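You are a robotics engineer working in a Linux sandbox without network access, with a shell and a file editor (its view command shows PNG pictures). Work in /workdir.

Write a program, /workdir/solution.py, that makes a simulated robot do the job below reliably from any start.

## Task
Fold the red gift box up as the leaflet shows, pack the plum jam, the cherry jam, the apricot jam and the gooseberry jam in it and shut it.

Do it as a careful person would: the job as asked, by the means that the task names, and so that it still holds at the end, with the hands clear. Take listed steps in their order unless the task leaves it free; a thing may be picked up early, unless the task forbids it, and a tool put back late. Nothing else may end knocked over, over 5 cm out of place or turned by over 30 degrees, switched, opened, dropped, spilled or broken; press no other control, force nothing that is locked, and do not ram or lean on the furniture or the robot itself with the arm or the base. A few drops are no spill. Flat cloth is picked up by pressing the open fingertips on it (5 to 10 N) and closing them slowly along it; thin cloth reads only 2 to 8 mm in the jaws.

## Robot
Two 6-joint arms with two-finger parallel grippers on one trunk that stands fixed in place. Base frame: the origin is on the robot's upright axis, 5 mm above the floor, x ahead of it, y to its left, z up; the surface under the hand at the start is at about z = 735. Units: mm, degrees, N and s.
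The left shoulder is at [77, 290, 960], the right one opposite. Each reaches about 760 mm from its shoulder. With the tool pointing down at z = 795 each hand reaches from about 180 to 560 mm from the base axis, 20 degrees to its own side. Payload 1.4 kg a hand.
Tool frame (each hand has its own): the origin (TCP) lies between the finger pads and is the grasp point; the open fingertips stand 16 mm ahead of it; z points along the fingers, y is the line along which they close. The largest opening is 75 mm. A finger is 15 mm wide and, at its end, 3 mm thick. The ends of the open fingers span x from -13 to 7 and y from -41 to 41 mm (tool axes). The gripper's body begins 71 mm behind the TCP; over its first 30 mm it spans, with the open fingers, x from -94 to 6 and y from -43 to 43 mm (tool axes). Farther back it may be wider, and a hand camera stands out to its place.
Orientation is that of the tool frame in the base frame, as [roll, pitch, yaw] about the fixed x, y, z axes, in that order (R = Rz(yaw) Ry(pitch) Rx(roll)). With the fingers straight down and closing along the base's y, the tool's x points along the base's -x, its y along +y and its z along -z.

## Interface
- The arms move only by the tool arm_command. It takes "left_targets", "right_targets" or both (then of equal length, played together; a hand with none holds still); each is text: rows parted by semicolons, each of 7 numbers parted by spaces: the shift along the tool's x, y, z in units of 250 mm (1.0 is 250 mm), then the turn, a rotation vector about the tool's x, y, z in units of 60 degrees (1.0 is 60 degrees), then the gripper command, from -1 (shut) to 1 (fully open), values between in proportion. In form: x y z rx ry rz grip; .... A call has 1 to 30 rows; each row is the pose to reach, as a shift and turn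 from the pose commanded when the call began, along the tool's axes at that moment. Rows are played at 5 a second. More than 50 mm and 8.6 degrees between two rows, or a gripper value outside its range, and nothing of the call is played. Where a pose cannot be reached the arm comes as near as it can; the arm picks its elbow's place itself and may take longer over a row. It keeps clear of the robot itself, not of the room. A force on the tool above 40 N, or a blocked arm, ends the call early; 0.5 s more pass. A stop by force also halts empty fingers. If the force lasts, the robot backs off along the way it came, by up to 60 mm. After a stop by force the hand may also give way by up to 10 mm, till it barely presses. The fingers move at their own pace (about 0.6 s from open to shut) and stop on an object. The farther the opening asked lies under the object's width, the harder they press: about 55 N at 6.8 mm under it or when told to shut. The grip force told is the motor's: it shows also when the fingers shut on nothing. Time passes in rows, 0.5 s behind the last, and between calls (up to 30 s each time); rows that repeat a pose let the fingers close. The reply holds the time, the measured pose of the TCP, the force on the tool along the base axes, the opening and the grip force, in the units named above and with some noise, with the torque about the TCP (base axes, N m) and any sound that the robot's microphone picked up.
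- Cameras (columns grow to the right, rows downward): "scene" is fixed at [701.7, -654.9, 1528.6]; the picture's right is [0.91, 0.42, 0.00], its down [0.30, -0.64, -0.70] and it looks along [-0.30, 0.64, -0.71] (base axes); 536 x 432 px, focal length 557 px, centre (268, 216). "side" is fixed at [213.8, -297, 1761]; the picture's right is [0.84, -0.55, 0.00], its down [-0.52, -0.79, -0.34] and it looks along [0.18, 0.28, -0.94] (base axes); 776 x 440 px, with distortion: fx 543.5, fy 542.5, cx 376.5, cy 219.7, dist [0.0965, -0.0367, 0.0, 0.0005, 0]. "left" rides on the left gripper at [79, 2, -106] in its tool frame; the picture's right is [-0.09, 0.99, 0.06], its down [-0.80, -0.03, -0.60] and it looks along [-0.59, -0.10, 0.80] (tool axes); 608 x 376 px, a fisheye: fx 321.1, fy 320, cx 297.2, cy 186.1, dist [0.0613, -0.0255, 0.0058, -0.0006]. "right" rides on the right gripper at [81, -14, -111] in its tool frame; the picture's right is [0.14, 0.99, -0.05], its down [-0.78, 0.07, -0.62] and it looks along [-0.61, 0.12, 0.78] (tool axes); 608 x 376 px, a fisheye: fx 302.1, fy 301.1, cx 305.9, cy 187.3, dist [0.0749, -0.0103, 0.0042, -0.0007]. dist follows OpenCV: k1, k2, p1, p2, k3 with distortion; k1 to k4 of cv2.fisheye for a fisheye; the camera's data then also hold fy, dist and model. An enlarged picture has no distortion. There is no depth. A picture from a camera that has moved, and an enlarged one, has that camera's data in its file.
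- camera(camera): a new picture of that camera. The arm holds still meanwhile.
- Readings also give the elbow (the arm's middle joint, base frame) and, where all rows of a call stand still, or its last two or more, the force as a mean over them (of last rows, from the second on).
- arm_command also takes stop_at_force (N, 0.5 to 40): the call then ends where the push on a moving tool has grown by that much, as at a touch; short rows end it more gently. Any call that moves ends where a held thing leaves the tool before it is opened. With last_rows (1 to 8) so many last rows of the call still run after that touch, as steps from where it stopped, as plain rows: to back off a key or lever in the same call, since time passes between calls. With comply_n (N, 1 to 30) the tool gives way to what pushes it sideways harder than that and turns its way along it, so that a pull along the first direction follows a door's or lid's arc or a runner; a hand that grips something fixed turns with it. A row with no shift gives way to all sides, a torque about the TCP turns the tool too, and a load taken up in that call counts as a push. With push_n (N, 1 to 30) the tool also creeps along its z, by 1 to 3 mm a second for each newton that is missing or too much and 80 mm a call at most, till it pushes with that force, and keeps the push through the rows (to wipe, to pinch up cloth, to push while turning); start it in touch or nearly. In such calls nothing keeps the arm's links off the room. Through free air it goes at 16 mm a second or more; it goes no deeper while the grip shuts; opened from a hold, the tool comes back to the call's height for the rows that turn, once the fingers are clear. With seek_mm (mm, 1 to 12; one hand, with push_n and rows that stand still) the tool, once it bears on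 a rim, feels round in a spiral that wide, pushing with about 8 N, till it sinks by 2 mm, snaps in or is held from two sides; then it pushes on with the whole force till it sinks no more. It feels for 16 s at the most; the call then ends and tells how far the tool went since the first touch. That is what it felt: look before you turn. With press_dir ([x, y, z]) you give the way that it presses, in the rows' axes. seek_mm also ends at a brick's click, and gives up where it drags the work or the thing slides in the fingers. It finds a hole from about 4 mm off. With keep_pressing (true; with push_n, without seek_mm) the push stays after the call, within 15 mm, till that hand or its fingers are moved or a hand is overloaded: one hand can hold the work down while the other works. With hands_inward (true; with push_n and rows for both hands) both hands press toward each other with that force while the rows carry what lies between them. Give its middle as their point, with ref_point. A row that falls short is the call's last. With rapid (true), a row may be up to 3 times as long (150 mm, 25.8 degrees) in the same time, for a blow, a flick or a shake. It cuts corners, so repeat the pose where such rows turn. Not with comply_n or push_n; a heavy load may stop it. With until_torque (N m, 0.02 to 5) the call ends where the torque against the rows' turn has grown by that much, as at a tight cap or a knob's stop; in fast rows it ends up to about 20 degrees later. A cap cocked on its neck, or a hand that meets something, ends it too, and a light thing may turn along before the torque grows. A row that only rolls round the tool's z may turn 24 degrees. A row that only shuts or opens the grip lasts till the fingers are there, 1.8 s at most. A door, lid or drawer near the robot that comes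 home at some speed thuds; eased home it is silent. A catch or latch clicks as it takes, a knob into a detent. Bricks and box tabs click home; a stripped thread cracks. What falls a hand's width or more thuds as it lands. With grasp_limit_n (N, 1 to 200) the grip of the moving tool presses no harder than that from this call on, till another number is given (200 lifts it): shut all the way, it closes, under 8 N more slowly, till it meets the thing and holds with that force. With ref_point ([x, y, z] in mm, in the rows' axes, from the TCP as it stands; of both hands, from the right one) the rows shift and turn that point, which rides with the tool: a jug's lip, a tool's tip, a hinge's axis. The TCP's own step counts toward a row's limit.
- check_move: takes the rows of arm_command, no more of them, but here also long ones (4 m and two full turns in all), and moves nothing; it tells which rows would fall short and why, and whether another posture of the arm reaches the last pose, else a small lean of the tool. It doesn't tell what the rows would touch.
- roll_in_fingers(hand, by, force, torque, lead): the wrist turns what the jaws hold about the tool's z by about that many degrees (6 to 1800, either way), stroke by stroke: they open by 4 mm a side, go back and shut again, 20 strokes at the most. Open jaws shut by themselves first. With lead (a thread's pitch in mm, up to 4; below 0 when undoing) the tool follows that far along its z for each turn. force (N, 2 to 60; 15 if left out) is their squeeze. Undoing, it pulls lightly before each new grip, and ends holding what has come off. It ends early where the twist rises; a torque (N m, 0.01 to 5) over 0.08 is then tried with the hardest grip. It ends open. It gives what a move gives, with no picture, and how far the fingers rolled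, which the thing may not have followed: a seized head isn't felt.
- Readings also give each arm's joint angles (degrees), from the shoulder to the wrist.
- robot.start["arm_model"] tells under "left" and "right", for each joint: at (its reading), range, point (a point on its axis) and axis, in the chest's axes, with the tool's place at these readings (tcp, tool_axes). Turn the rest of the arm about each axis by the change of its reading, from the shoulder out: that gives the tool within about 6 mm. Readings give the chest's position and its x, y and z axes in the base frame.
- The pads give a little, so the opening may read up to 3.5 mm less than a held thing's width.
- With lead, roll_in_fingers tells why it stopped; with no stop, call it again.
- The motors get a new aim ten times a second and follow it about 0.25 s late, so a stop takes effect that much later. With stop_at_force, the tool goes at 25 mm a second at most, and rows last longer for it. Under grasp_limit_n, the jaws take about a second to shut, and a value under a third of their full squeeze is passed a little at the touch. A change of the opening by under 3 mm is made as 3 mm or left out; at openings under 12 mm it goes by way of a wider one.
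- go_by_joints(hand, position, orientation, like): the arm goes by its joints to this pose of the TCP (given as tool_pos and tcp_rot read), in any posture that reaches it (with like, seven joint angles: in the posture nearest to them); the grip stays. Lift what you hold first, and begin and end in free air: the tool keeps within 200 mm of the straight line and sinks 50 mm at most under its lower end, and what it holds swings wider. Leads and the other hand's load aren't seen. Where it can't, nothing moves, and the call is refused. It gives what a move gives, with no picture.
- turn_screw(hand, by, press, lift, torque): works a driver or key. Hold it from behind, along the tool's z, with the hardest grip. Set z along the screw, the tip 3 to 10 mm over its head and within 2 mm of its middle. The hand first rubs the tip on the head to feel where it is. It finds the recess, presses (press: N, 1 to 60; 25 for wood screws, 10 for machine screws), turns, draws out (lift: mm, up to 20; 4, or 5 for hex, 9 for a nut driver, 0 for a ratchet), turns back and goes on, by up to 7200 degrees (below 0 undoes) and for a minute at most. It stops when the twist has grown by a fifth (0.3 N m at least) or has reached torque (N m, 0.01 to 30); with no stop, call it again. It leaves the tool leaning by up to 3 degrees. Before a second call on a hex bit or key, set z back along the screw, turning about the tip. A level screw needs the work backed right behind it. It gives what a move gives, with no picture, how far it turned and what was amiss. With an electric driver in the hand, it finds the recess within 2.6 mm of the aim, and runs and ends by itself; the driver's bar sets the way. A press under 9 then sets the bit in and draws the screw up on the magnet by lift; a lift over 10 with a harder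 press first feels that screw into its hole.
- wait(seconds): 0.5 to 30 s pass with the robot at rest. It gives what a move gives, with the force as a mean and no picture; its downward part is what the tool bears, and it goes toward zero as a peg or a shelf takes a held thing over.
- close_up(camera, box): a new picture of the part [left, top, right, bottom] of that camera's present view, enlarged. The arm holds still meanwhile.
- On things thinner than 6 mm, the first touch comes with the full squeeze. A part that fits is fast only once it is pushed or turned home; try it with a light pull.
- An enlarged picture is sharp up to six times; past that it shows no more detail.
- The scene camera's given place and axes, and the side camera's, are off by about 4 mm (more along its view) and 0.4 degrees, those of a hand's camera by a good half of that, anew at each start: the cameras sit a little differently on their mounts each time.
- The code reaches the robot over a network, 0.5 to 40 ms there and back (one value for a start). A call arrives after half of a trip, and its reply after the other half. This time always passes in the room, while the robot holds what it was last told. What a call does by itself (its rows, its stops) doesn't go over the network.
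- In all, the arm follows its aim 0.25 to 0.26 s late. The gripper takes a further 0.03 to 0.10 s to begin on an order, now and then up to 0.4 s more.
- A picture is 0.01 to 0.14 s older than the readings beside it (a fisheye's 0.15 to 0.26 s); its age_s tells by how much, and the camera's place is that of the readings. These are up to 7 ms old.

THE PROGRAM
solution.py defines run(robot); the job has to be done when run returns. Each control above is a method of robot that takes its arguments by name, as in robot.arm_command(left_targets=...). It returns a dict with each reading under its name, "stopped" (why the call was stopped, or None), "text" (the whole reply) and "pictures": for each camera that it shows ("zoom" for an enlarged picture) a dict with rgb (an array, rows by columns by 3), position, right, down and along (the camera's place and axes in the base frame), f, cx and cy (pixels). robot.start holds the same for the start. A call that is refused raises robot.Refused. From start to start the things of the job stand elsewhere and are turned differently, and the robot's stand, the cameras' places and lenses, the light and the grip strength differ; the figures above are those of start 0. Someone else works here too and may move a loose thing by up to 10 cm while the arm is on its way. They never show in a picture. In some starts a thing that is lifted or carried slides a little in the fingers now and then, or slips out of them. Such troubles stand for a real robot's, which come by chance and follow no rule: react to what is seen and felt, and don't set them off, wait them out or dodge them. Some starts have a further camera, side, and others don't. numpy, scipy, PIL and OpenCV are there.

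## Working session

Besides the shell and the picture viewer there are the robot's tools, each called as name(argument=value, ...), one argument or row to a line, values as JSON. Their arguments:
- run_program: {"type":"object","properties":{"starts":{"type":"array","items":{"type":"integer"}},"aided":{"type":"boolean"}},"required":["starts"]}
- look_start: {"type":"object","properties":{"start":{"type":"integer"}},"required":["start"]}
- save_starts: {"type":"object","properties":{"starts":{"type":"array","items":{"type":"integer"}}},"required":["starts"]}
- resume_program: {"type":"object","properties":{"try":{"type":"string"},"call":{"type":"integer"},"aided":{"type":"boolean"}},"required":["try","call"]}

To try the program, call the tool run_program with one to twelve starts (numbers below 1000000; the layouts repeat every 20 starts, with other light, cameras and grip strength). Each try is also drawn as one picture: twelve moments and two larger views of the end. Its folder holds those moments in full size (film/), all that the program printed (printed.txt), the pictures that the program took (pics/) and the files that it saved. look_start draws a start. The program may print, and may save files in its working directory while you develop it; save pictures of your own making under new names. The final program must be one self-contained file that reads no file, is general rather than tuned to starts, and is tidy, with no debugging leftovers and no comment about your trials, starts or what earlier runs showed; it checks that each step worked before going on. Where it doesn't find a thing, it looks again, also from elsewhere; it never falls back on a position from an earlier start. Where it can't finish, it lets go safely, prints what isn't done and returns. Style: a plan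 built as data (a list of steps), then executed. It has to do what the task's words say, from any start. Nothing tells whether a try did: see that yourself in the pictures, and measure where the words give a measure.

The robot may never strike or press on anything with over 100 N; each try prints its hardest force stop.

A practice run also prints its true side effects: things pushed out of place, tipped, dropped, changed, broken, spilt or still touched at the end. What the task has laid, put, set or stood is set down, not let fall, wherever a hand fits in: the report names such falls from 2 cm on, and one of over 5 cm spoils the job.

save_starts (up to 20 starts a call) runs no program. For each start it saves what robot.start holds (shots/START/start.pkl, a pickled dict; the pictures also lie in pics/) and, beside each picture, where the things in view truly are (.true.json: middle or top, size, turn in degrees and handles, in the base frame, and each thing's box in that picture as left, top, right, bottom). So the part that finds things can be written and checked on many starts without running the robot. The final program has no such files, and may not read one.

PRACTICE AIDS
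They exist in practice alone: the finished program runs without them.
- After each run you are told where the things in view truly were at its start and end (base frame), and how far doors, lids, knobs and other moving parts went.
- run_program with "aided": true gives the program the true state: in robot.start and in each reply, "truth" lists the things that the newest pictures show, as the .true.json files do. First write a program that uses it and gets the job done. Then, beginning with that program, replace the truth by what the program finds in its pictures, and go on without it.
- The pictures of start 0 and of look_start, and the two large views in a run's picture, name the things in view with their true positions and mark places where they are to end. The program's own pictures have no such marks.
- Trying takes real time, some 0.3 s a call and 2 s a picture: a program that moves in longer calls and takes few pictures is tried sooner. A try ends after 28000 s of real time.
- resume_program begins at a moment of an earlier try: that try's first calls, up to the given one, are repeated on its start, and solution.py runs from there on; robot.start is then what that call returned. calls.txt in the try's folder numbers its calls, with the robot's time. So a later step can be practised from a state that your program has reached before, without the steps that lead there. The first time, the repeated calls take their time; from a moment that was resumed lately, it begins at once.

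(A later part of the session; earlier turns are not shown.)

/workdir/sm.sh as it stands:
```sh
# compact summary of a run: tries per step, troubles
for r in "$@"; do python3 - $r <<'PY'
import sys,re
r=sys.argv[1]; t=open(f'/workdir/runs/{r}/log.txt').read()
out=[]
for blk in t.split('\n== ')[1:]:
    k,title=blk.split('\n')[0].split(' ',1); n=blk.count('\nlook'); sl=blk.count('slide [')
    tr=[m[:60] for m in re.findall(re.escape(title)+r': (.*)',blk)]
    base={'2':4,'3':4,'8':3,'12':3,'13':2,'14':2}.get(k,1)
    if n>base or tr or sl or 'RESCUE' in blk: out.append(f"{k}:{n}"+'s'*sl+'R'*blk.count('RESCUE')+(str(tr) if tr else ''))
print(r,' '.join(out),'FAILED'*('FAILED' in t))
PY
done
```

run_program(
  starts=[1000,1003,1007,1009,1010,1012,1013,1014,1015,1019],
)

```text
start 1000: the program ran to its end; ended at 2520 s after 1423 calls; force stops 0; side effects: none; picture: runs/088_start1000/film.png
truly, at the start (base frame, mm): red gift box middle [324.0, 86.0, 736.0], turned 172.0 degrees; plum jam middle [549.0, 5.0, 762.0], turned -7.0 degrees; red gift box inside top [324.0, 84.0, 738.0], turned 172.0 degrees; cherry jam middle [508.0, -134.0, 762.0], turned -163.0 degrees; apricot jam middle [525.0, -67.0, 762.0], turned -78.0 degrees; gooseberry jam middle [574.0, 80.0, 762.0], turned -99.0 degrees; red gift box right side middle [208.0, 103.0, 736.0], turned to 0.0 degrees (shut 90.0, open 0.0); red gift box right front ear middle [223.0, 205.0, 736.0], turned to -0.0 degrees (shut 90.0, open 0.0); red gift box right back ear middle [193.0, 3.0, 736.0], turned to 0.0 degrees (shut 90.0, open 0.0); red gift box front wall middle [339.0, 187.0, 736.0], turned to -0.0 degrees (shut 90.0, open 0.0); red gift box back wall middle [309.0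, -15.0, 736.0], turned to -0.0 degrees (shut 90.0, open 0.0); red gift box wall top middle [343.0, 216.0, 736.0], turned to -0.0 degrees (shut 90.0, open 0.0); red gift box inner wall middle [347.0, 244.0, 736.0], turned to -0.0 degrees (shut 90.0, open 0.0); red gift box left side middle [440.0, 69.0, 736.0], turned to 0.0 degrees (shut 90.0, open 0.0); red gift box right lid wing middle [189.0, -98.0, 736.0], turned to 0.0 degrees (shut 90.0, open 0.0); red gift box left front ear middle [455.0, 170.0, 736.0], turned to -0.0 degrees (shut 90.0, open 0.0)
truly, at the end (base frame, mm): red gift box middle [366.0, 16.0, 736.0], turned 175.0 degrees; plum jam middle [327.0, 3.0, 757.0], turned -69.0 degrees; red gift box inside top [365.0, 14.0, 738.0], turned 175.0 degrees; cherry jam middle [393.0, -22.0, 757.0], turned -67.0 degrees; apricot jam middle [398.0, 40.0, 757.0], turned 14.0 degrees; gooseberry jam middle [339.0, 54.0, 757.0], turned 124.0 degrees; red gift box right front ear middle [310.0, 95.0, 762.0], turned to 89.6 degrees (shut 90.0, open 0.0); red gift box wall top middle [372.0, 89.0, 787.0], turned to 94.6 degrees (shut 90.0, open 0.0); red gift box front wall middle [373.0, 92.0, 762.0], turned to 89.5 degrees (shut 90.0, open 0.0); red gift box inner wall middle [372.0, 85.0, 762.0], turned to 84.6 degrees (shut 90.0, open 0.0); red gift box lid flap middle [372.0, 81.0, 766.0], turned to 87.3 degrees (shut 90.0, open 0.0); red gift box left front ear middle [434.0, 83.0, 762.0], turned to 89.6 degrees (shut 90.0, open 0.0); red gift box back wall middle [358.0, -62.0, 762.0], turned to 87.6 degrees (shut 90.0, open 0.0); red gift box right back ear middle [296.0, -51.0, 762.0], turned to 90.3 degrees (shut 90.0, open 0.0); red gift box left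 back ear middle [421.0, -63.0, 762.0], turned to 90.4 degrees (shut 90.0, open 0.0)
truly, parts that move: red gift box right side turns from 90 (shut) to 0 (open) degrees: 0 at the start, 0 to 140.9 on the way, 89.8 at the end; red gift box right front ear turns from 90 (shut) to 0 (open) degrees: -0 at the start, -13.2 to 138.1 on the way, 89.6 at the end; red gift box right back ear turns from 90 (shut) to 0 (open) degrees: 0 at the start, -13.2 to 172 on the way, 90.3 at the end; red gift box front wall turns from 90 (shut) to 0 (open) degrees: -0 at the start, -1.3 to 91.1 on the way, 89.5 at the end; red gift box back wall turns from 90 (shut) to 0 (open) degrees: -0 at the start, -0.2 to 90.8 on the way, 87.6 at the end; red gift box wall top turns from 90 (shut) to 0 (open) degrees: -0 at the start, -0.2 to 94.8 on the way, 94.6 at the end; red gift box inner wall turns from 90 (shut) to 0 (open) degrees: -0 at the start, -0 to 110.6 on the way, 84.6 at the end; red gift box left side turns from 90 (shut) to 0 (open) degrees: 0 at the start, 0 to 141.1 on the way, 89.9 at the end
True 01:45:20 2054s []

start 1003: the program ran to its end; ended at 2255 s after 1235 calls; force stops 0; side effects: none; picture: runs/088_start1003/film.png
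truly, at the start (base frame, mm): red gift box middle [318.0, -25.0, 735.0], turned -178.0 degrees; plum jam middle [503.0, -66.0, 760.0], turned 106.0 degrees; red gift box inside top [318.0, -27.0, 736.0], turned -178.0 degrees; cherry jam middle [516.0, -2.0, 760.0], turned 153.0 degrees; apricot jam middle [513.0, -160.0, 760.0], turned 97.0 degrees; gooseberry jam middle [510.0, 77.0, 760.0], turned 51.0 degrees; red gift box back wall middle [321.0, -127.0, 735.0], turned to -0.0 degrees (shut 90.0, open 0.0); red gift box lid middle [324.0, -224.0, 735.0], turned to 0.0 degrees (shut 90.0, open 0.0); red gift box left lid wing middle [430.0, -224.0, 735.0], turned to 0.0 degrees (shut 90.0, open 0.0); red gift box left back ear middle [438.0, -123.0, 735.0], turned to 0.0 degrees (shut 90.0, open 0.0); red gift box inner wall middle [313.0, 135.0, 735.0], turned to -0.0 degrees (shut 90.0, open 0.0); red gift box wall top middle [314.0, 106.0, 735.0], turned to -0.0 degrees (shut 90.0, open 0.0); red gift box front wall middle [315.0, 77.0, 735.0], turned to -0.0 degrees (shut 90.0, open 0.0); red gift box right lid wing middle [218.0, -230.0, 735.0], turned to 0.0 degrees (shut 90.0, open 0.0); red gift box lid flap middle [327.0, -316.0, 735.0], turned to 0.0 degrees (shut 90.0, open 0.0); red gift box right back ear middle [204.0, -130.0, 735.0], turned to 0.0 degrees (shut 90.0, open 0.0)
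truly, at the end (base frame, mm): red gift box middle [366.0, 11.0, 735.0], turned 175.0 degrees; plum jam middle [324.0, -6.0, 755.0], turned 67.0 degrees; red gift box inside top [366.0, 10.0, 736.0], turned 175.0 degrees; cherry jam middle [394.0, -22.0, 755.0], turned 83.0 degrees; apricot jam middle [329.0, 37.0, 755.0], turned 176.0 degrees; gooseberry jam middle [399.0, 36.0, 755.0], turned -63.0 degrees; red gift box wall top middle [372.0, 85.0, 786.0], turned to 87.9 degrees (shut 90.0, open 0.0); red gift box right front ear middle [310.0, 90.0, 761.0], turned to 89.6 degrees (shut 90.0, open 0.0); red gift box front wall middle [373.0, 88.0, 761.0], turned to 89.4 degrees (shut 90.0, open 0.0); red gift box inner wall middle [372.0, 81.0, 761.0], turned to 91.3 degrees (shut 90.0, open 0.0); red gift box lid flap middle [372.0, 77.0, 764.0], turned to 87.6 degrees (shut 90.0, open 0.0); red gift box back wall middle [360.0, -66.0, 761.0], turned to 88.0 degrees (shut 90.0, open 0.0); red gift box left front ear middle [435.0, 79.0, 761.0], turned to 89.6 degrees (shut 90.0, open 0.0); red gift box right back ear middle [297.0, -57.0, 760.0], turned to 89.5 degrees (shut 90.0, open 0.0); red gift box left back ear middle [423.0, -67.0, 761.0], turned to 89.5 degrees (shut 90.0, open 0.0)
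truly, parts that move: red gift box back wall turns from 90 (shut) to 0 (open) degrees: -0 at the start, -0.4 to 90.8 on the way, 88 at the end; red gift box lid turns from 90 (shut) to 0 (open) degrees: 0 at the start, -0.2 to 92.2 on the way, 92.2 at the end; red gift box left lid wing turns from 90 (shut) to 0 (open) degrees: 0 at the start, 0 to 172 on the way, 98.9 at the end; red gift box left back ear turns from 90 (shut) to 0 (open) degrees: 0 at the start, -11.7 to 172 on the way, 89.5 at the end; red gift box inner wall turns from 90 (shut) to 0 (open) degrees: -0 at the start, -0.1 to 123.5 on the way, 91.3 at the end; red gift box wall top turns from 90 (shut) to 0 (open) degrees: -0 at the start, -0.2 to 89.8 on the way, 87.9 at the end; red gift box front wall turns from 90 (shut) to 0 (open) degrees: -0 at the start, -1.1 to 92.2 on the way, 89.4 at the end; red gift box right lid wing turns from 90 (shut) to 0 (open) degrees: 0 at the start, 0 to 172 on the way, 98.6 at the end
True 01:42:06 1824s []

start 1007: the program ran to its end; ended at 2221 s after 1234 calls; force stops 1, the hardest at 41 N; side effects: none; picture: runs/088_start1007/film.png
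truly, at the start (base frame, mm): red gift box middle [341.0, 108.0, 750.0], turned 157.0 degrees; plum jam middle [568.0, 149.0, 778.0], turned 52.0 degrees; red gift box inside top [340.0, 106.0, 752.0], turned 157.0 degrees; cherry jam middle [556.0, -110.0, 778.0], turned 21.0 degrees; apricot jam middle [545.0, 11.0, 778.0], turned -94.0 degrees; gooseberry jam middle [556.0, 64.0, 778.0], turned 26.0 degrees; red gift box left lid wing middle [359.0, -120.0, 750.0], turned to 0.0 degrees (shut 90.0, open 0.0); red gift box lid middle [262.0, -76.0, 750.0], turned to -0.0 degrees (shut 90.0, open 0.0); red gift box left back ear middle [408.0, -32.0, 750.0], turned to 0.0 degrees (shut 90.0, open 0.0); red gift box back wall middle [300.0, 14.0, 750.0], turned to -0.0 degrees (shut 90.0, open 0.0); red gift box lid flap middle [226.0, -161.0, 750.0], turned to 0.0 degrees (shut 90.0, open 0.0); red gift box right front ear middle [273.0, 248.0, 750.0], turned to -0.0 degrees (shut 90.0, open 0.0); red gift box front wall middle [381.0, 202.0, 750.0], turned to -0.0 degrees (shut 90.0, open 0.0); red gift box right lid wing middle [163.0, -37.0, 750.0], turned to 0.0 degrees (shut 90.0, open 0.0); red gift box wall top middle [392.0, 228.0, 750.0], turned to -0.0 degrees (shut 90.0, open 0.0); red gift box inner wall middle [403.0, 254.0, 750.0], turned to -0.0 degrees (shut 90.0, open 0.0)
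truly, at the end (base frame, mm): red gift box middle [362.0, 14.0, 750.0], turned 174.0 degrees; plum jam middle [327.0, -6.0, 773.0], turned -53.0 degrees; red gift box inside top [362.0, 13.0, 752.0], turned 174.0 degrees; cherry jam middle [388.0, -22.0, 773.0], turned 116.0 degrees; apricot jam middle [394.0, 29.0, 773.0], turned -97.0 degrees; gooseberry jam middle [327.0, 55.0, 773.0], turned -45.0 degrees; red gift box right front ear middle [307.0, 94.0, 776.0], turned to 89.6 degrees (shut 90.0, open 0.0); red gift box wall top middle [369.0, 88.0, 801.0], turned to 94.8 degrees (shut 90.0, open 0.0); red gift box front wall middle [370.0, 91.0, 776.0], turned to 89.5 degrees (shut 90.0, open 0.0); red gift box inner wall middle [369.0, 84.0, 775.0], turned to 84.4 degrees (shut 90.0, open 0.0); red gift box lid flap middle [369.0, 79.0, 781.0], turned to 87.5 degrees (shut 90.0, open 0.0); red gift box left front ear middle [431.0, 82.0, 775.0], turned to 89.6 degrees (shut 90.0, open 0.0); red gift box back wall middle [355.0, -63.0, 776.0], turned to 87.5 degrees (shut 90.0, open 0.0); red gift box right back ear middle [292.0, -53.0, 776.0], turned to 89.5 degrees (shut 90.0, open 0.0); red gift box left back ear middle [418.0, -65.0, 775.0], turned to 89.5 degrees (shut 90.0, open 0.0)
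truly, parts that move: red gift box left lid wing turns from 90 (shut) to 0 (open) degrees: 0 at the start, 0 to 172 on the way, 98.5 at the end; red gift box lid turns from 90 (shut) to 0 (open) degrees: -0 at the start, -0.1 to 92.1 on the way, 92.1 at the end; red gift box left back ear turns from 90 (shut) to 0 (open) degrees: 0 at the start, -11.8 to 172 on the way, 89.5 at the end; red gift box back wall turns from 90 (shut) to 0 (open) degrees: -0 at the start, -0.7 to 90.8 on the way, 87.5 at the end; red gift box lid flap turns from 90 (shut) to 0 (open) degrees: 0 at the start, 0 to 119 on the way, 87.5 at the end; red gift box right front ear turns from 90 (shut) to 0 (open) degrees: -0 at the start, -11.4 to 138.2 on the way, 89.6 at the end; red gift box front wall turns from 90 (shut) to 0 (open) degrees: -0 at the start, -1.5 to 91.1 on the way, 89.5 at the end; red gift box right lid wing turns from 90 (shut) to 0 (open) degrees: 0 at the start, 0 to 172 on the way, 98.9 at the end
True 01:41:41 1834s []

start 1009: the program ran to its end; ended at 2217 s after 1257 calls; force stops 0; side effects: none; picture: runs/088_start1009/film.png
truly, at the start (base frame, mm): red gift box middle [355.0, -14.0, 748.0], turned 133.0 degrees; plum jam middle [538.0, -191.0, 776.0], turned -179.0 degrees; red gift box inside top [353.0, -16.0, 749.0], turned 133.0 degrees; cherry jam middle [535.0, -124.0, 776.0], turned 28.0 degrees; apricot jam middle [494.0, -259.0, 776.0], turned -74.0 degrees; gooseberry jam middle [559.0, -54.0, 776.0], turned -47.0 degrees; red gift box left lid wing middle [281.0, -231.0, 748.0], turned to 0.0 degrees (shut 90.0, open 0.0); red gift box right side middle [274.0, 71.0, 748.0], turned to 0.0 degrees (shut 90.0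, open 0.0); red gift box right front ear middle [349.0, 141.0, 748.0], turned to -0.0 degrees (shut 90.0, open 0.0); red gift box left back ear middle [361.0, -169.0, 748.0], turned to 0.0 degrees (shut 90.0, open 0.0); red gift box front wall middle [429.0, 56.0, 748.0], turned to -0.0 degrees (shut 90.0, open 0.0); red gift box wall top middle [450.0, 76.0, 748.0], turned to -0.0 degrees (shut 90.0, open 0.0); red gift box lid middle [210.0, -151.0, 748.0], turned to -0.0 degrees (shut 90.0, open 0.0); red gift box right back ear middle [200.0, 1.0, 748.0], turned to 0.0 degrees (shut 90.0, open 0.0); red gift box inner wall middle [471.0, 95.0, 748.0], turned to -0.0 degrees (shut 90.0, open 0.0); red gift box back wall middle [280.0, -85.0, 748.0], turned to -0.0 degrees (shut 90.0, open 0.0)
truly, at the end (base frame, mm): red gift box middle [365.0, 19.0, 748.0], turned 176.0 degrees; plum jam middle [326.0, -14.0, 770.0], turned 170.0 degrees; red gift box inside top [365.0, 17.0, 749.0], turned 176.0 degrees; cherry jam middle [395.0, -19.0, 770.0], turned 124.0 degrees; apricot jam middle [324.0, 41.0, 770.0], turned -14.0 degrees; gooseberry jam middle [393.0, 32.0, 770.0], turned 17.0 degrees; red gift box wall top middle [371.0, 92.0, 799.0], turned to 89.0 degrees (shut 90.0, open 0.0); red gift box right front ear middle [308.0, 97.0, 774.0], turned to 89.6 degrees (shut 90.0, open 0.0); red gift box front wall middle [371.0, 95.0, 773.0], turned to 89.4 degrees (shut 90.0, open 0.0); red gift box inner wall middle [370.0, 88.0, 774.0], turned to 90.2 degrees (shut 90.0, open 0.0); red gift box lid flap middle [370.0, 84.0, 778.0], turned to 87.4 degrees (shut 90.0, open 0.0); red gift box left front ear middle [433.0, 87.0, 774.0], turned to 89.6 degrees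 (shut 90.0, open 0.0); jam board middle [539.0, -164.0, 751.0], turned -107.0 degrees; red gift box back wall middle [359.0, -59.0, 773.0], turned to 87.5 degrees (shut 90.0, open 0.0); red gift box right back ear middle [297.0, -50.0, 774.0], turned to 89.5 degrees (shut 90.0, open 0.0); red gift box left back ear middle [423.0, -59.0, 774.0], turned to 89.5 degrees (shut 90.0, open 0.0)
truly, parts that move: red gift box left lid wing turns from 90 (shut) to 0 (open) degrees: 0 at the start, 0 to 172 on the way, 99 at the end; red gift box right side turns from 90 (shut) to 0 (open) degrees: 0 at the start, 0 to 140 on the way, 89.4 at the end; red gift box right front ear turns from 90 (shut) to 0 (open) degrees: -0 at the start, -11.2 to 139.3 on the way, 89.6 at the end; red gift box left back ear turns from 90 (shut) to 0 (open) degrees: 0 at the start, -13.7 to 172 on the way, 89.5 at the end; red gift box front wall turns from 90 (shut) to 0 (open) degrees: -0 at the start, -2.9 to 92.4 on the way, 89.4 at the end; red gift box wall top turns from 90 (shut) to 0 (open) degrees: -0 at the start, -0.3 to 90.8 on the way, 89 at the end; red gift box lid turns from 90 (shut) to 0 (open) degrees: -0 at the start, -0.1 to 92.2 on the way, 92.2 at the end; red gift box right back ear turns from 90 (shut) to 0 (open) degrees: 0 at the start, -11.2 to 172 on the way, 89.5 at the end
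True 01:41:11 1802s []

start 1010: the program ran to its end; ended at 2131 s after 1189 calls; force stops 0; side effects: none; picture: runs/088_start1010/film.png
truly, at the start (base frame, mm): red gift box middle [323.0, -49.0, 747.0], turned 166.0 degrees; plum jam middle [550.0, -84.0, 772.0], turned 155.0 degrees; red gift box inside top [323.0, -51.0, 749.0], turned 166.0 degrees; cherry jam middle [560.0, -159.0, 772.0], turned -177.0 degrees; apricot jam middle [551.0, -11.0, 772.0], turned -4.0 degrees; gooseberry jam middle [545.0, 73.0, 772.0], turned 148.0 degrees; red gift box back wall middle [298.0, -148.0, 747.0], turned to -0.0 degrees (shut 90.0, open 0.0); red gift box lid middle [274.0, -242.0, 747.0], turned to -0.0 degrees (shut 90.0, open 0.0); red gift box left back ear middle [411.0, -177.0, 747.0], turned to 0.0 degrees (shut 90.0, open 0.0); red gift box right back ear middle [185.0, -118.0, 747.0], turned to 0.0 degrees (shut 90.0, open 0.0); red gift box left side middle [437.0, -78.0, 747.0], turned to 0.0 degrees (shut 90.0, open 0.0); red gift box right side middle [210.0, -20.0, 747.0], turned to 0.0 degrees (shut 90.0, open 0.0); red gift box left lid wing middle [376.0, -272.0, 747.0], turned to 0.0 degrees (shut 90.0, open 0.0); red gift box right lid wing middle [170.0, -219.0, 747.0], turned to 0.0 degrees (shut 90.0, open 0.0); red gift box front wall middle [349.0, 50.0, 747.0], turned to -0.0 degrees (shut 90.0, open 0.0); red gift box lid flap middle [251.0, -332.0, 747.0], turned to 0.0 degrees (shut 90.0, open 0.0)
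truly, at the end (base frame, mm): red gift box middle [363.0, 12.0, 747.0], turned 175.0 degrees; plum jam middle [325.0, -21.0, 768.0], turned 133.0 degrees; red gift box inside top [363.0, 11.0, 749.0], turned 175.0 degrees; cherry jam middle [389.0, -24.0, 768.0], turned -62.0 degrees; apricot jam middle [326.0, 47.0, 768.0], turned -70.0 degrees; gooseberry jam middle [397.0, 33.0, 768.0], turned -120.0 degrees; red gift box wall top middle [369.0, 86.0, 799.0], turned to 88.8 degrees (shut 90.0, open 0.0); red gift box right front ear middle [307.0, 91.0, 773.0], turned to 89.6 degrees (shut 90.0, open 0.0); red gift box front wall middle [369.0, 89.0, 773.0], turned to 89.4 degrees (shut 90.0, open 0.0); red gift box inner wall middle [369.0, 82.0, 774.0], turned to 90.4 degrees (shut 90.0, open 0.0); red gift box lid flap middle [368.0, 78.0, 778.0], turned to 87.5 degrees (shut 90.0, open 0.0); red gift box back wall middle [356.0, -65.0, 773.0], turned to 87.6 degrees (shut 90.0, open 0.0); red gift box left front ear middle [431.0, 80.0, 773.0], turned to 89.6 degrees (shut 90.0, open 0.0); red gift box right back ear middle [294.0, -55.0, 773.0], turned to 89.4 degrees (shut 90.0, open 0.0); red gift box left back ear middle [420.0, -66.0, 773.0], turned to 89.5 degrees (shut 90.0, open 0.0)
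truly, parts that move: red gift box back wall turns from 90 (shut) to 0 (open) degrees: -0 at the start, -2.1 to 90.8 on the way, 87.6 at the end; red gift box lid turns from 90 (shut) to 0 (open) degrees: -0 at the start, -0.1 to 92.2 on the way, 92.2 at the end; red gift box left back ear turns from 90 (shut) to 0 (open) degrees: 0 at the start, -17.9 to 172 on the way, 89.5 at the end; red gift box right back ear turns from 90 (shut) to 0 (open) degrees: 0 at the start, -17.7 to 172 on the way, 89.4 at the end; red gift box left side turns from 90 (shut) to 0 (open) degrees: 0 at the start, 0 to 142.5 on the way, 89.8 at the end; red gift box right side turns from 90 (shut) to 0 (open) degrees: 0 at the start, 0 to 142.4 on the way, 89.3 at the end; red gift box left lid wing turns from 90 (shut) to 0 (open) degrees: 0 at the start, 0 to 172 on the way, 98.9 at the end; red gift box right lid wing turns from 90 (shut) to 0 (open) degrees: 0 at the start, 0 to 172 on the way, 98.6 at the end
True 01:38:43 1704s []

start 1012: the program ran to its end; ended at 2264 s after 1301 calls; force stops 1, the hardest at 40 N; side effects: none; picture: runs/088_start1012/film.png
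truly, at the start (base frame, mm): red gift box middle [312.0, -80.0, 744.0], turned 164.0 degrees; plum jam middle [515.0, 226.0, 770.0], turned 143.0 degrees; red gift box inside top [312.0, -82.0, 746.0], turned 164.0 degrees; cherry jam middle [502.0, 5.0, 770.0], turned 158.0 degrees; apricot jam middle [504.0, -70.0, 770.0], turned -103.0 degrees; gooseberry jam middle [518.0, 103.0, 770.0], turned 71.0 degrees; red gift box left back ear middle [397.0, -210.0, 744.0], turned to 0.0 degrees (shut 90.0, open 0.0); red gift box back wall middle [285.0, -179.0, 744.0], turned to -0.0 degrees (shut 90.0, open 0.0); red gift box left side middle [425.0, -112.0, 744.0], turned to 0.0 degrees (shut 90.0, open 0.0); red gift box left lid wing middle [360.0, -304.0, 744.0], turned to 0.0 degrees (shut 90.0, open 0.0); red gift box lid middle [258.0, -272.0, 744.0], turned to -0.0 degrees (shut 90.0, open 0.0); red gift box left front ear middle [453.0, -13.0, 744.0], turned to -0.0 degrees (shut 90.0, open 0.0); red gift box right back ear middle [172.0, -146.0, 744.0], turned to 0.0 degrees (shut 90.0, open 0.0); red gift box front wall middle [340.0, 18.0, 744.0], turned to -0.0 degrees (shut 90.0, open 0.0); red gift box right side middle [199.0, -48.0, 744.0], turned to 0.0 degrees (shut 90.0, open 0.0); red gift box inner wall middle [355.0, 74.0, 744.0], turned to -0.0 degrees (shut 90.0, open 0.0)
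truly, at the end (base frame, mm): red gift box middle [366.0, 17.0, 744.0], turned 176.0 degrees; plum jam middle [329.0, -4.0, 765.0], turned 0.0 degrees; red gift box inside top [366.0, 16.0, 746.0], turned 176.0 degrees; cherry jam middle [392.0, -6.0, 765.0], turned 67.0 degrees; apricot jam middle [327.0, 43.0, 765.0], turned -18.0 degrees; gooseberry jam middle [397.0, 49.0, 765.0], turned 0.0 degrees; red gift box wall top middle [370.0, 91.0, 795.0], turned to 88.7 degrees (shut 90.0, open 0.0); red gift box right front ear middle [308.0, 94.0, 770.0], turned to 89.6 degrees (shut 90.0, open 0.0); red gift box front wall middle [370.0, 94.0, 770.0], turned to 89.4 degrees (shut 90.0, open 0.0); red gift box inner wall middle [370.0, 87.0, 770.0], turned to 90.5 degrees (shut 90.0, open 0.0); red gift box lid flap middle [370.0, 82.0, 775.0], turned to 87.8 degrees (shut 90.0, open 0.0); red gift box left front ear middle [432.0, 87.0, 770.0], turned to 89.6 degrees (shut 90.0, open 0.0); red gift box back wall middle [361.0, -60.0, 770.0], turned to 87.6 degrees (shut 90.0, open 0.0); red gift box right back ear middle [298.0, -52.0, 770.0], turned to 90.0 degrees (shut 90.0, open 0.0); red gift box left back ear middle [424.0, -60.0, 770.0], turned to 90.3 degrees (shut 90.0, open 0.0)
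truly, parts that move: red gift box left back ear turns from 90 (shut) to 0 (open) degrees: 0 at the start, -13.8 to 172 on the way, 90.3 at the end; red gift box back wall turns from 90 (shut) to 0 (open) degrees: -0 at the start, -0.5 to 90.8 on the way, 87.6 at the end; red gift box left side turns from 90 (shut) to 0 (open) degrees: 0 at the start, 0 to 141.2 on the way, 89.8 at the end; red gift box left lid wing turns from 90 (shut) to 0 (open) degrees: 0 at the start, 0 to 172 on the way, 99 at the end; red gift box lid turns from 90 (shut) to 0 (open) degrees: -0 at the start, -0.2 to 91.8 on the way, 91.8 at the end; red gift box left front ear turns from 90 (shut) to 0 (open) degrees: -0 at the start, -13.8 to 142 on the way, 89.6 at the end; red gift box right back ear turns from 90 (shut) to 0 (open) degrees: 0 at the start, -16.1 to 172 on the way, 90 at the end; red gift box front wall turns from 90 (shut) to 0 (open) degrees: -0 at the start, -1.1 to 91.8 on the way, 89.4 at the end
True 01:40:19 1800s []

start 1013: the program ran to its end; ended at 2182 s after 1251 calls; force stops 0; side effects: none; picture: runs/088_start1013/film.png
truly, at the start (base frame, mm): red gift box middle [421.0, -75.0, 748.0], turned 154.0 degrees; plum jam middle [645.0, -130.0, 775.0], turned -76.0 degrees; red gift box inside top [421.0, -77.0, 750.0], turned 154.0 degrees; cherry jam middle [621.0, -183.0, 775.0], turned -26.0 degrees; apricot jam middle [591.0, -260.0, 775.0], turned -44.0 degrees; gooseberry jam middle [670.0, -44.0, 775.0], turned 114.0 degrees; red gift box right side middle [316.0, -24.0, 748.0], turned to 0.0 degrees (shut 90.0, open 0.0); red gift box right front ear middle [362.0, 68.0, 748.0], turned to -0.0 degrees (shut 90.0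, open 0.0); red gift box right back ear middle [271.0, -115.0, 748.0], turned to 0.0 degrees (shut 90.0, open 0.0); red gift box lid middle [333.0, -254.0, 748.0], turned to -0.0 degrees (shut 90.0, open 0.0); red gift box right lid wing middle [237.0, -210.0, 748.0], turned to 0.0 degrees (shut 90.0, open 0.0); red gift box lid flap middle [293.0, -337.0, 748.0], turned to 0.0 degrees (shut 90.0, open 0.0); red gift box back wall middle [376.0, -167.0, 748.0], turned to -0.0 degrees (shut 90.0, open 0.0); red gift box left lid wing middle [428.0, -304.0, 748.0], turned to 0.0 degrees (shut 90.0, open 0.0); red gift box front wall middle [466.0, 16.0, 748.0], turned to -0.0 degrees (shut 90.0, open 0.0); red gift box wall top middle [479.0, 42.0, 748.0], turned to -0.0 degrees (shut 90.0, open 0.0)
truly, at the end (base frame, mm): red gift box middle [363.0, 6.0, 748.0], turned 172.0 degrees; plum jam middle [322.0, -23.0, 771.0], turned -49.0 degrees; red gift box inside top [362.0, 5.0, 750.0], turned 172.0 degrees; cherry jam middle [392.0, -33.0, 771.0], turned 118.0 degrees; apricot jam middle [327.0, 33.0, 771.0], turned 58.0 degrees; gooseberry jam middle [394.0, 23.0, 771.0], turned 150.0 degrees; red gift box right front ear middle [310.0, 87.0, 774.0], turned to 89.6 degrees (shut 90.0, open 0.0); red gift box wall top middle [372.0, 79.0, 800.0], turned to 88.3 degrees (shut 90.0, open 0.0); red gift box front wall middle [373.0, 83.0, 774.0], turned to 89.4 degrees (shut 90.0, open 0.0); red gift box inner wall middle [372.0, 76.0, 775.0], turned to 90.9 degrees (shut 90.0, open 0.0); red gift box lid flap middle [371.0, 71.0, 778.0], turned to 87.1 degrees (shut 90.0, open 0.0); red gift box back wall middle [352.0, -71.0, 774.0], turned to 87.6 degrees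 (shut 90.0, open 0.0); red gift box right back ear middle [290.0, -58.0, 774.0], turned to 89.4 degrees (shut 90.0, open 0.0); red gift box left back ear middle [416.0, -75.0, 774.0], turned to 89.4 degrees (shut 90.0, open 0.0); red gift box left front ear middle [434.0, 71.0, 774.0], turned to 89.6 degrees (shut 90.0, open 0.0)
truly, parts that move: red gift box right side turns from 90 (shut) to 0 (open) degrees: 0 at the start, 0 to 142.8 on the way, 89.3 at the end; red gift box right front ear turns from 90 (shut) to 0 (open) degrees: -0 at the start, -18.7 to 137.9 on the way, 89.6 at the end; red gift box right back ear turns from 90 (shut) to 0 (open) degrees: 0 at the start, -18.7 to 172 on the way, 89.4 at the end; red gift box lid turns from 90 (shut) to 0 (open) degrees: -0 at the start, -0.1 to 92.6 on the way, 92.6 at the end; red gift box right lid wing turns from 90 (shut) to 0 (open) degrees: 0 at the start, 0 to 172 on the way, 98.2 at the end; red gift box lid flap turns from 90 (shut) to 0 (open) degrees: 0 at the start, 0 to 97.9 on the way, 87.1 at the end; red gift box back wall turns from 90 (shut) to 0 (open) degrees: -0 at the start, -1.6 to 90.8 on the way, 87.6 at the end; red gift box left lid wing turns from 90 (shut) to 0 (open) degrees: 0 at the start, 0 to 172 on the way, 98.3 at the end
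True 01:40:07 1744s []

start 1014: the program ran to its end; ended at 2611 s after 1453 calls; force stops 0; side effects: none; picture: runs/088_start1014/film.png
truly, at the start (base frame, mm): red gift box middle [258.0, 101.0, 735.0], turned 176.0 degrees; plum jam middle [521.0, 6.0, 763.0], turned 99.0 degrees; red gift box inside top [257.0, 99.0, 737.0], turned 176.0 degrees; cherry jam middle [492.0, 224.0, 763.0], turned 63.0 degrees; apricot jam middle [514.0, 139.0, 763.0], turned -86.0 degrees; gooseberry jam middle [504.0, 81.0, 763.0], turned -111.0 degrees; red gift box back wall middle [250.0, -1.0, 735.0], turned to -0.0 degrees (shut 90.0, open 0.0); red gift box lid middle [243.0, -98.0, 735.0], turned to 0.0 degrees (shut 90.0, open 0.0); red gift box inner wall middle [269.0, 260.0, 735.0], turned to -0.0 degrees (shut 90.0, open 0.0); red gift box left back ear middle [367.0, -9.0, 735.0], turned to 0.0 degrees (shut 90.0, open 0.0); red gift box left lid wing middle [349.0, -108.0, 735.0], turned to 0.0 degrees (shut 90.0, open 0.0); red gift box wall top middle [267.0, 232.0, 735.0], turned to -0.0 degrees (shut 90.0, open 0.0); red gift box left front ear middle [382.0, 195.0, 735.0], turned to -0.0 degrees (shut 90.0, open 0.0); red gift box front wall middle [265.0, 203.0, 735.0], turned to -0.0 degrees (shut 90.0, open 0.0); red gift box right back ear middle [134.0, 8.0, 735.0], turned to 0.0 degrees (shut 90.0, open 0.0); red gift box right lid wing middle [137.0, -93.0, 735.0], turned to 0.0 degrees (shut 90.0, open 0.0)
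truly, at the end (base frame, mm): red gift box middle [353.0, -12.0, 735.0], turned 177.0 degrees; plum jam middle [315.0, -32.0, 757.0], turned 70.0 degrees; red gift box inside top [353.0, -14.0, 737.0], turned 177.0 degrees; cherry jam middle [379.0, -37.0, 757.0], turned -19.0 degrees; apricot jam middle [313.0, 12.0, 757.0], turned 5.0 degrees; gooseberry jam middle [386.0, 20.0, 757.0], turned -180.0 degrees; red gift box back wall middle [349.0, -90.0, 761.0], turned to 87.8 degrees (shut 90.0, open 0.0); red gift box wall top middle [358.0, 61.0, 787.0], turned to 87.6 degrees (shut 90.0, open 0.0); red gift box left back ear middle [412.0, -89.0, 761.0], turned to 91.4 degrees (shut 90.0, open 0.0); red gift box right front ear middle [296.0, 65.0, 761.0], turned to 89.6 degrees (shut 90.0, open 0.0); red gift box front wall middle [358.0, 64.0, 761.0], turned to 89.4 degrees (shut 90.0, open 0.0); red gift box inner wall middle [358.0, 57.0, 762.0], turned to 91.6 degrees (shut 90.0, open 0.0); jam board middle [505.0, 124.0, 738.0], turned -87.0 degrees; red gift box lid flap middle [357.0, 53.0, 762.0], turned to 86.1 degrees (shut 90.0, open 0.0); red gift box left front ear middle [420.0, 57.0, 761.0], turned to 89.6 degrees (shut 90.0, open 0.0)
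truly, parts that move: red gift box back wall turns from 90 (shut) to 0 (open) degrees: -0 at the start, -1.5 to 90.8 on the way, 87.8 at the end; red gift box lid turns from 90 (shut) to 0 (open) degrees: 0 at the start, -0.1 to 93.7 on the way, 93.7 at the end; red gift box inner wall turns from 90 (shut) to 0 (open) degrees: -0 at the start, -0 to 119.6 on the way, 91.6 at the end; red gift box left back ear turns from 90 (shut) to 0 (open) degrees: 0 at the start, -18.6 to 172 on the way, 91.4 at the end; red gift box left lid wing turns from 90 (shut) to 0 (open) degrees: 0 at the start, 0 to 172 on the way, 98.4 at the end; red gift box wall top turns from 90 (shut) to 0 (open) degrees: -0 at the start, -0.1 to 87.6 on the way, 87.6 at the end; red gift box left front ear turns from 90 (shut) to 0 (open) degrees: -0 at the start, -18.6 to 130.6 on the way, 89.6 at the end; red gift box front wall turns from 90 (shut) to 0 (open) degrees: -0 at the start, -0.1 to 92.4 on the way, 89.4 at the end
True 01:45:22 2103s []

start 1015: the program ran to its end; ended at 2510 s after 1381 calls; force stops 0; side effects: none; picture: runs/088_start1015/film.png
truly, at the start (base frame, mm): red gift box middle [425.0, 3.0, 733.0], turned 177.0 degrees; plum jam middle [651.0, -5.0, 760.0], turned 67.0 degrees; red gift box inside top [425.0, 1.0, 735.0], turned 177.0 degrees; cherry jam middle [626.0, -93.0, 760.0], turned -158.0 degrees; apricot jam middle [653.0, 79.0, 760.0], turned 142.0 degrees; gooseberry jam middle [634.0, -163.0, 760.0], turned -135.0 degrees; red gift box right back ear middle [302.0, -92.0, 733.0], turned to 0.0 degrees (shut 90.0, open 0.0); red gift box right lid wing middle [307.0, -193.0, 733.0], turned to 0.0 degrees (shut 90.0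, open 0.0); red gift box right front ear middle [314.0, 112.0, 733.0], turned to -0.0 degrees (shut 90.0, open 0.0); red gift box right side middle [308.0, 9.0, 733.0], turned to 0.0 degrees (shut 90.0, open 0.0); red gift box lid middle [414.0, -196.0, 733.0], turned to 0.0 degrees (shut 90.0, open 0.0); red gift box back wall middle [419.0, -99.0, 733.0], turned to -0.0 degrees (shut 90.0, open 0.0); red gift box lid flap middle [408.0, -288.0, 733.0], turned to 0.0 degrees (shut 90.0, open 0.0); red gift box front wall middle [431.0, 105.0, 733.0], turned to -0.0 degrees (shut 90.0, open 0.0); red gift box wall top middle [432.0, 134.0, 733.0], turned to -0.0 degrees (shut 90.0, open 0.0); red gift box inner wall middle [434.0, 162.0, 733.0], turned to -0.0 degrees (shut 90.0, open 0.0)
truly, at the end (base frame, mm): red gift box middle [361.0, 14.0, 733.0], turned 176.0 degrees; plum jam middle [323.0, -19.0, 756.0], turned 134.0 degrees; red gift box inside top [361.0, 12.0, 735.0], turned 176.0 degrees; cherry jam middle [391.0, -21.0, 756.0], turned 74.0 degrees; apricot jam middle [321.0, 49.0, 756.0], turned 74.0 degrees; gooseberry jam middle [391.0, 29.0, 756.0], turned -88.0 degrees; red gift box wall top middle [367.0, 87.0, 784.0], turned to 86.3 degrees (shut 90.0, open 0.0); red gift box right front ear middle [305.0, 92.0, 759.0], turned to 89.6 degrees (shut 90.0, open 0.0); red gift box front wall middle [367.0, 90.0, 759.0], turned to 89.4 degrees (shut 90.0, open 0.0); red gift box inner wall middle [366.0, 83.0, 759.0], turned to 92.9 degrees (shut 90.0, open 0.0); red gift box lid flap middle [366.0, 79.0, 765.0], turned to 88.0 degrees (shut 90.0, open 0.0); red gift box left front ear middle [429.0, 82.0, 759.0], turned to 89.6 degrees (shut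 90.0, open 0.0); red gift box back wall middle [355.0, -64.0, 759.0], turned to 87.5 degrees (shut 90.0, open 0.0); red gift box right back ear middle [293.0, -55.0, 759.0], turned to 89.9 degrees (shut 90.0, open 0.0); red gift box left back ear middle [419.0, -64.0, 759.0], turned to 89.7 degrees (shut 90.0, open 0.0)
truly, parts that move: red gift box right back ear turns from 90 (shut) to 0 (open) degrees: 0 at the start, -15.7 to 172 on the way, 89.9 at the end; red gift box right lid wing turns from 90 (shut) to 0 (open) degrees: 0 at the start, 0 to 172 on the way, 98.9 at the end; red gift box right front ear turns from 90 (shut) to 0 (open) degrees: -0 at the start, -15.8 to 128.3 on the way, 89.6 at the end; red gift box right side turns from 90 (shut) to 0 (open) degrees: 0 at the start, 0 to 141.8 on the way, 89.8 at the end; red gift box lid turns from 90 (shut) to 0 (open) degrees: 0 at the start, -0.1 to 91.6 on the way, 91.6 at the end; red gift box back wall turns from 90 (shut) to 0 (open) degrees: -0 at the start, -1.9 to 90.8 on the way, 87.5 at the end; red gift box lid flap turns from 90 (shut) to 0 (open) degrees: 0 at the start, 0 to 115.4 on the way, 88 at the end; red gift box front wall turns from 90 (shut) to 0 (open) degrees: -0 at the start, -1.6 to 93.3 on the way, 89.4 at the end
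True 01:42:44 1947s []

start 1019: the program ran to its end; ended at 2149 s after 1181 calls; force stops 0; side effects: none; picture: runs/088_start1019/film.png
truly, at the start (base frame, mm): red gift box middle [297.0, -62.0, 746.0], turned -179.0 degrees; plum jam middle [498.0, -173.0, 773.0], turned 39.0 degrees; red gift box inside top [297.0, -64.0, 748.0], turned -179.0 degrees; cherry jam middle [522.0, -250.0, 773.0], turned -131.0 degrees; apricot jam middle [538.0, -32.0, 773.0], turned -43.0 degrees; gooseberry jam middle [518.0, -101.0, 773.0], turned -26.0 degrees; red gift box front wall middle [296.0, 40.0, 746.0], turned to -0.0 degrees (shut 90.0, open 0.0); red gift box wall top middle [296.0, 69.0, 746.0], turned to -0.0 degrees (shut 90.0, open 0.0); red gift box lid middle [299.0, -262.0, 746.0], turned to 0.0 degrees (shut 90.0, open 0.0); red gift box inner wall middle [295.0, 97.0, 746.0], turned to -0.0 degrees (shut 90.0, open 0.0); red gift box back wall middle [298.0, -165.0, 746.0], turned to -0.0 degrees (shut 90.0, open 0.0); red gift box left lid wing middle [406.0, -264.0, 746.0], turned to 0.0 degrees (shut 90.0, open 0.0); red gift box right front ear middle [179.0, 39.0, 746.0], turned to -0.0 degrees (shut 90.0, open 0.0); red gift box left back ear middle [415.0, -163.0, 746.0], turned to 0.0 degrees (shut 90.0, open 0.0); red gift box lid flap middle [300.0, -354.0, 746.0], turned to 0.0 degrees (shut 90.0, open 0.0); red gift box right lid wing middle [193.0, -266.0, 746.0], turned to 0.0 degrees (shut 90.0, open 0.0)
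truly, at the end (base frame, mm): red gift box middle [361.0, -6.0, 746.0], turned 175.0 degrees; plum jam middle [321.0, -38.0, 768.0], turned 38.0 degrees; red gift box inside top [361.0, -8.0, 748.0], turned 175.0 degrees; cherry jam middle [391.0, -40.0, 768.0], turned 20.0 degrees; apricot jam middle [323.0, 11.0, 768.0], turned -8.0 degrees; gooseberry jam middle [392.0, 21.0, 768.0], turned -77.0 degrees; red gift box back wall middle [355.0, -84.0, 772.0], turned to 87.5 degrees (shut 90.0, open 0.0); red gift box right back ear middle [292.0, -74.0, 772.0], turned to 89.4 degrees (shut 90.0, open 0.0); red gift box wall top middle [367.0, 67.0, 797.0], turned to 88.8 degrees (shut 90.0, open 0.0); red gift box right front ear middle [305.0, 72.0, 772.0], turned to 89.6 degrees (shut 90.0, open 0.0); red gift box left back ear middle [418.0, -85.0, 772.0], turned to 89.4 degrees (shut 90.0, open 0.0); red gift box front wall middle [367.0, 70.0, 772.0], turned to 89.4 degrees (shut 90.0, open 0.0); red gift box inner wall middle [367.0, 63.0, 772.0], turned to 90.4 degrees (shut 90.0, open 0.0); red gift box lid flap middle [366.0, 59.0, 778.0], turned to 87.9 degrees (shut 90.0, open 0.0); jam board middle [520.0, -132.0, 749.0], turned -94.0 degrees; red gift box left front ear middle [429.0, 62.0, 772.0], turned to 89.6 degrees (shut 90.0, open 0.0)
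truly, parts that move: red gift box front wall turns from 90 (shut) to 0 (open) degrees: -0 at the start, -1.6 to 92.7 on the way, 89.4 at the end; red gift box wall top turns from 90 (shut) to 0 (open) degrees: -0 at the start, -0.2 to 90.1 on the way, 88.8 at the end; red gift box lid turns from 90 (shut) to 0 (open) degrees: 0 at the start, -0.2 to 91.6 on the way, 91.6 at the end; red gift box inner wall turns from 90 (shut) to 0 (open) degrees: -0 at the start, -0 to 121.6 on the way, 90.4 at the end; red gift box back wall turns from 90 (shut) to 0 (open) degrees: -0 at the start, -1.1 to 90.8 on the way, 87.5 at the end; red gift box left lid wing turns from 90 (shut) to 0 (open) degrees: 0 at the start, 0 to 172 on the way, 98.8 at the end; red gift box right front ear turns from 90 (shut) to 0 (open) degrees: -0 at the start, -11.3 to 136.4 on the way, 89.6 at the end; red gift box left back ear turns from 90 (shut) to 0 (open) degrees: 0 at the start, -17.8 to 172 on the way, 89.4 at the end
True 01:40:24 1717s []
```

```bash
cd /workdir && cp -r src dev/src_ctx11b; sh sm.sh $(cd runs; ls -d 088_*)
```

```text
088_start1000 2:0['the left arm stopped: stopped in row 1 (left hand): the arm '] 
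088_start1003 2:0['the left arm stopped: stopped in row 1 (left hand): the arm '] 9:0['the creases are still too stiff'] 
088_start1007 9:0['the left arm stopped: stopped in row 2 (left hand): the forc'] 
088_start1009 17:0["the cherry jam isn't where it was"] 
088_start1010  
088_start1012 2:0['the right arm stopped: stopped in row 1 (right hand): the fo', 'the right arm stopped: stopped in row 1 (right hand): the ar'] 17:0['the left arm stopped: stopped in row 7 (left hand): the held'] 
088_start1013  
088_start1014 0:0["the pictures of the blank don't agree"] 9:0['the creases are still too stiff', 'the creases are still too stiff'] 18:0["the apricot jam isn't where it was"] 
088_start1015 9:0['the creases are still too stiff'] 
088_start1019 2:0['the right arm stopped: stopped in row 1 (right hand): the ar'] 9:0['the creases are still too stiff'] 
```

View /workdir/runs/088_start1014/film.png

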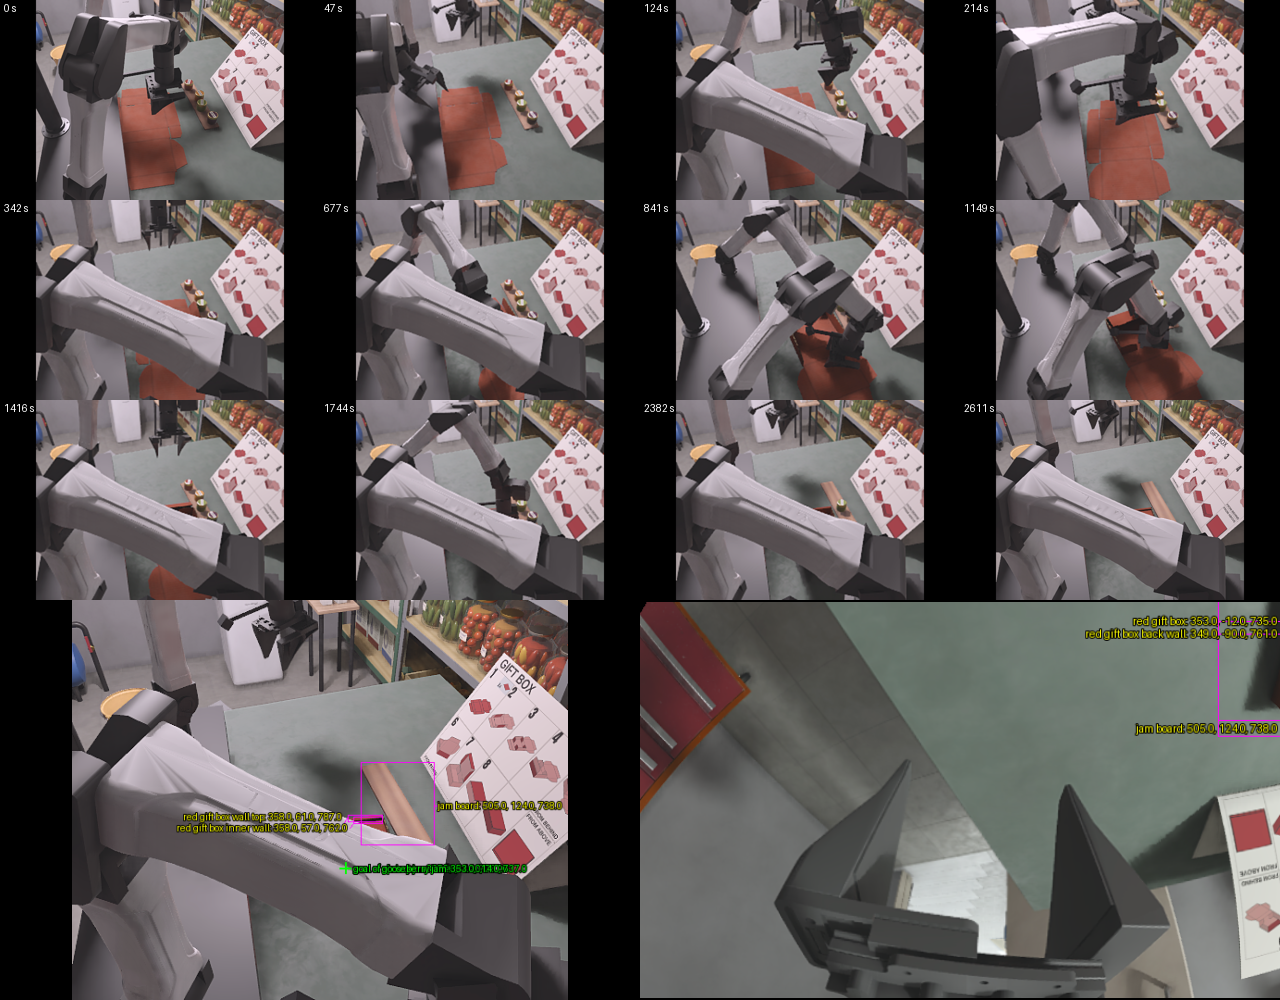

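```bash
cd /workdir && cat > dev/ends.py <<'E'
import sys,glob,cv2,numpy as np
ims=[]
for r in sorted(glob.glob('/workdir/runs/%s_*'%sys.argv[1])):
    row=[]
    for h in ('left','right'):
        f=sorted(glob.glob(r+'/pics/*_%s.png'%h),key=lambda f:int(f.split('/')[-1].split('_')[0]))[-1]
        im=cv2.imread(f); H,W=im.shape[:2]; im=cv2.resize(im[:,W//2-230:W//2+230],(250,204),interpolation=cv2.INTER_AREA); row.append(im)
    im=np.hstack(row); cv2.putText(im,r.split('start')[1],(4,16),0,.55,(0,255,255),2); ims.append(im)
while len(ims)%3: ims.append(ims[0]*0)
cv2.imwrite('/workdir/dev/ends_%s.png'%sys.argv[1],np.vstack([np.hstack(ims[i:i+3]) for i in range(0,len(ims),3)]))
E
python3 dev/ends.py 088; ls runs/088_start1000/pics | wc -l; df -h /workdir | tail -1
```

```text
526
/dev/vda        252G   18G   64G  22% /
```

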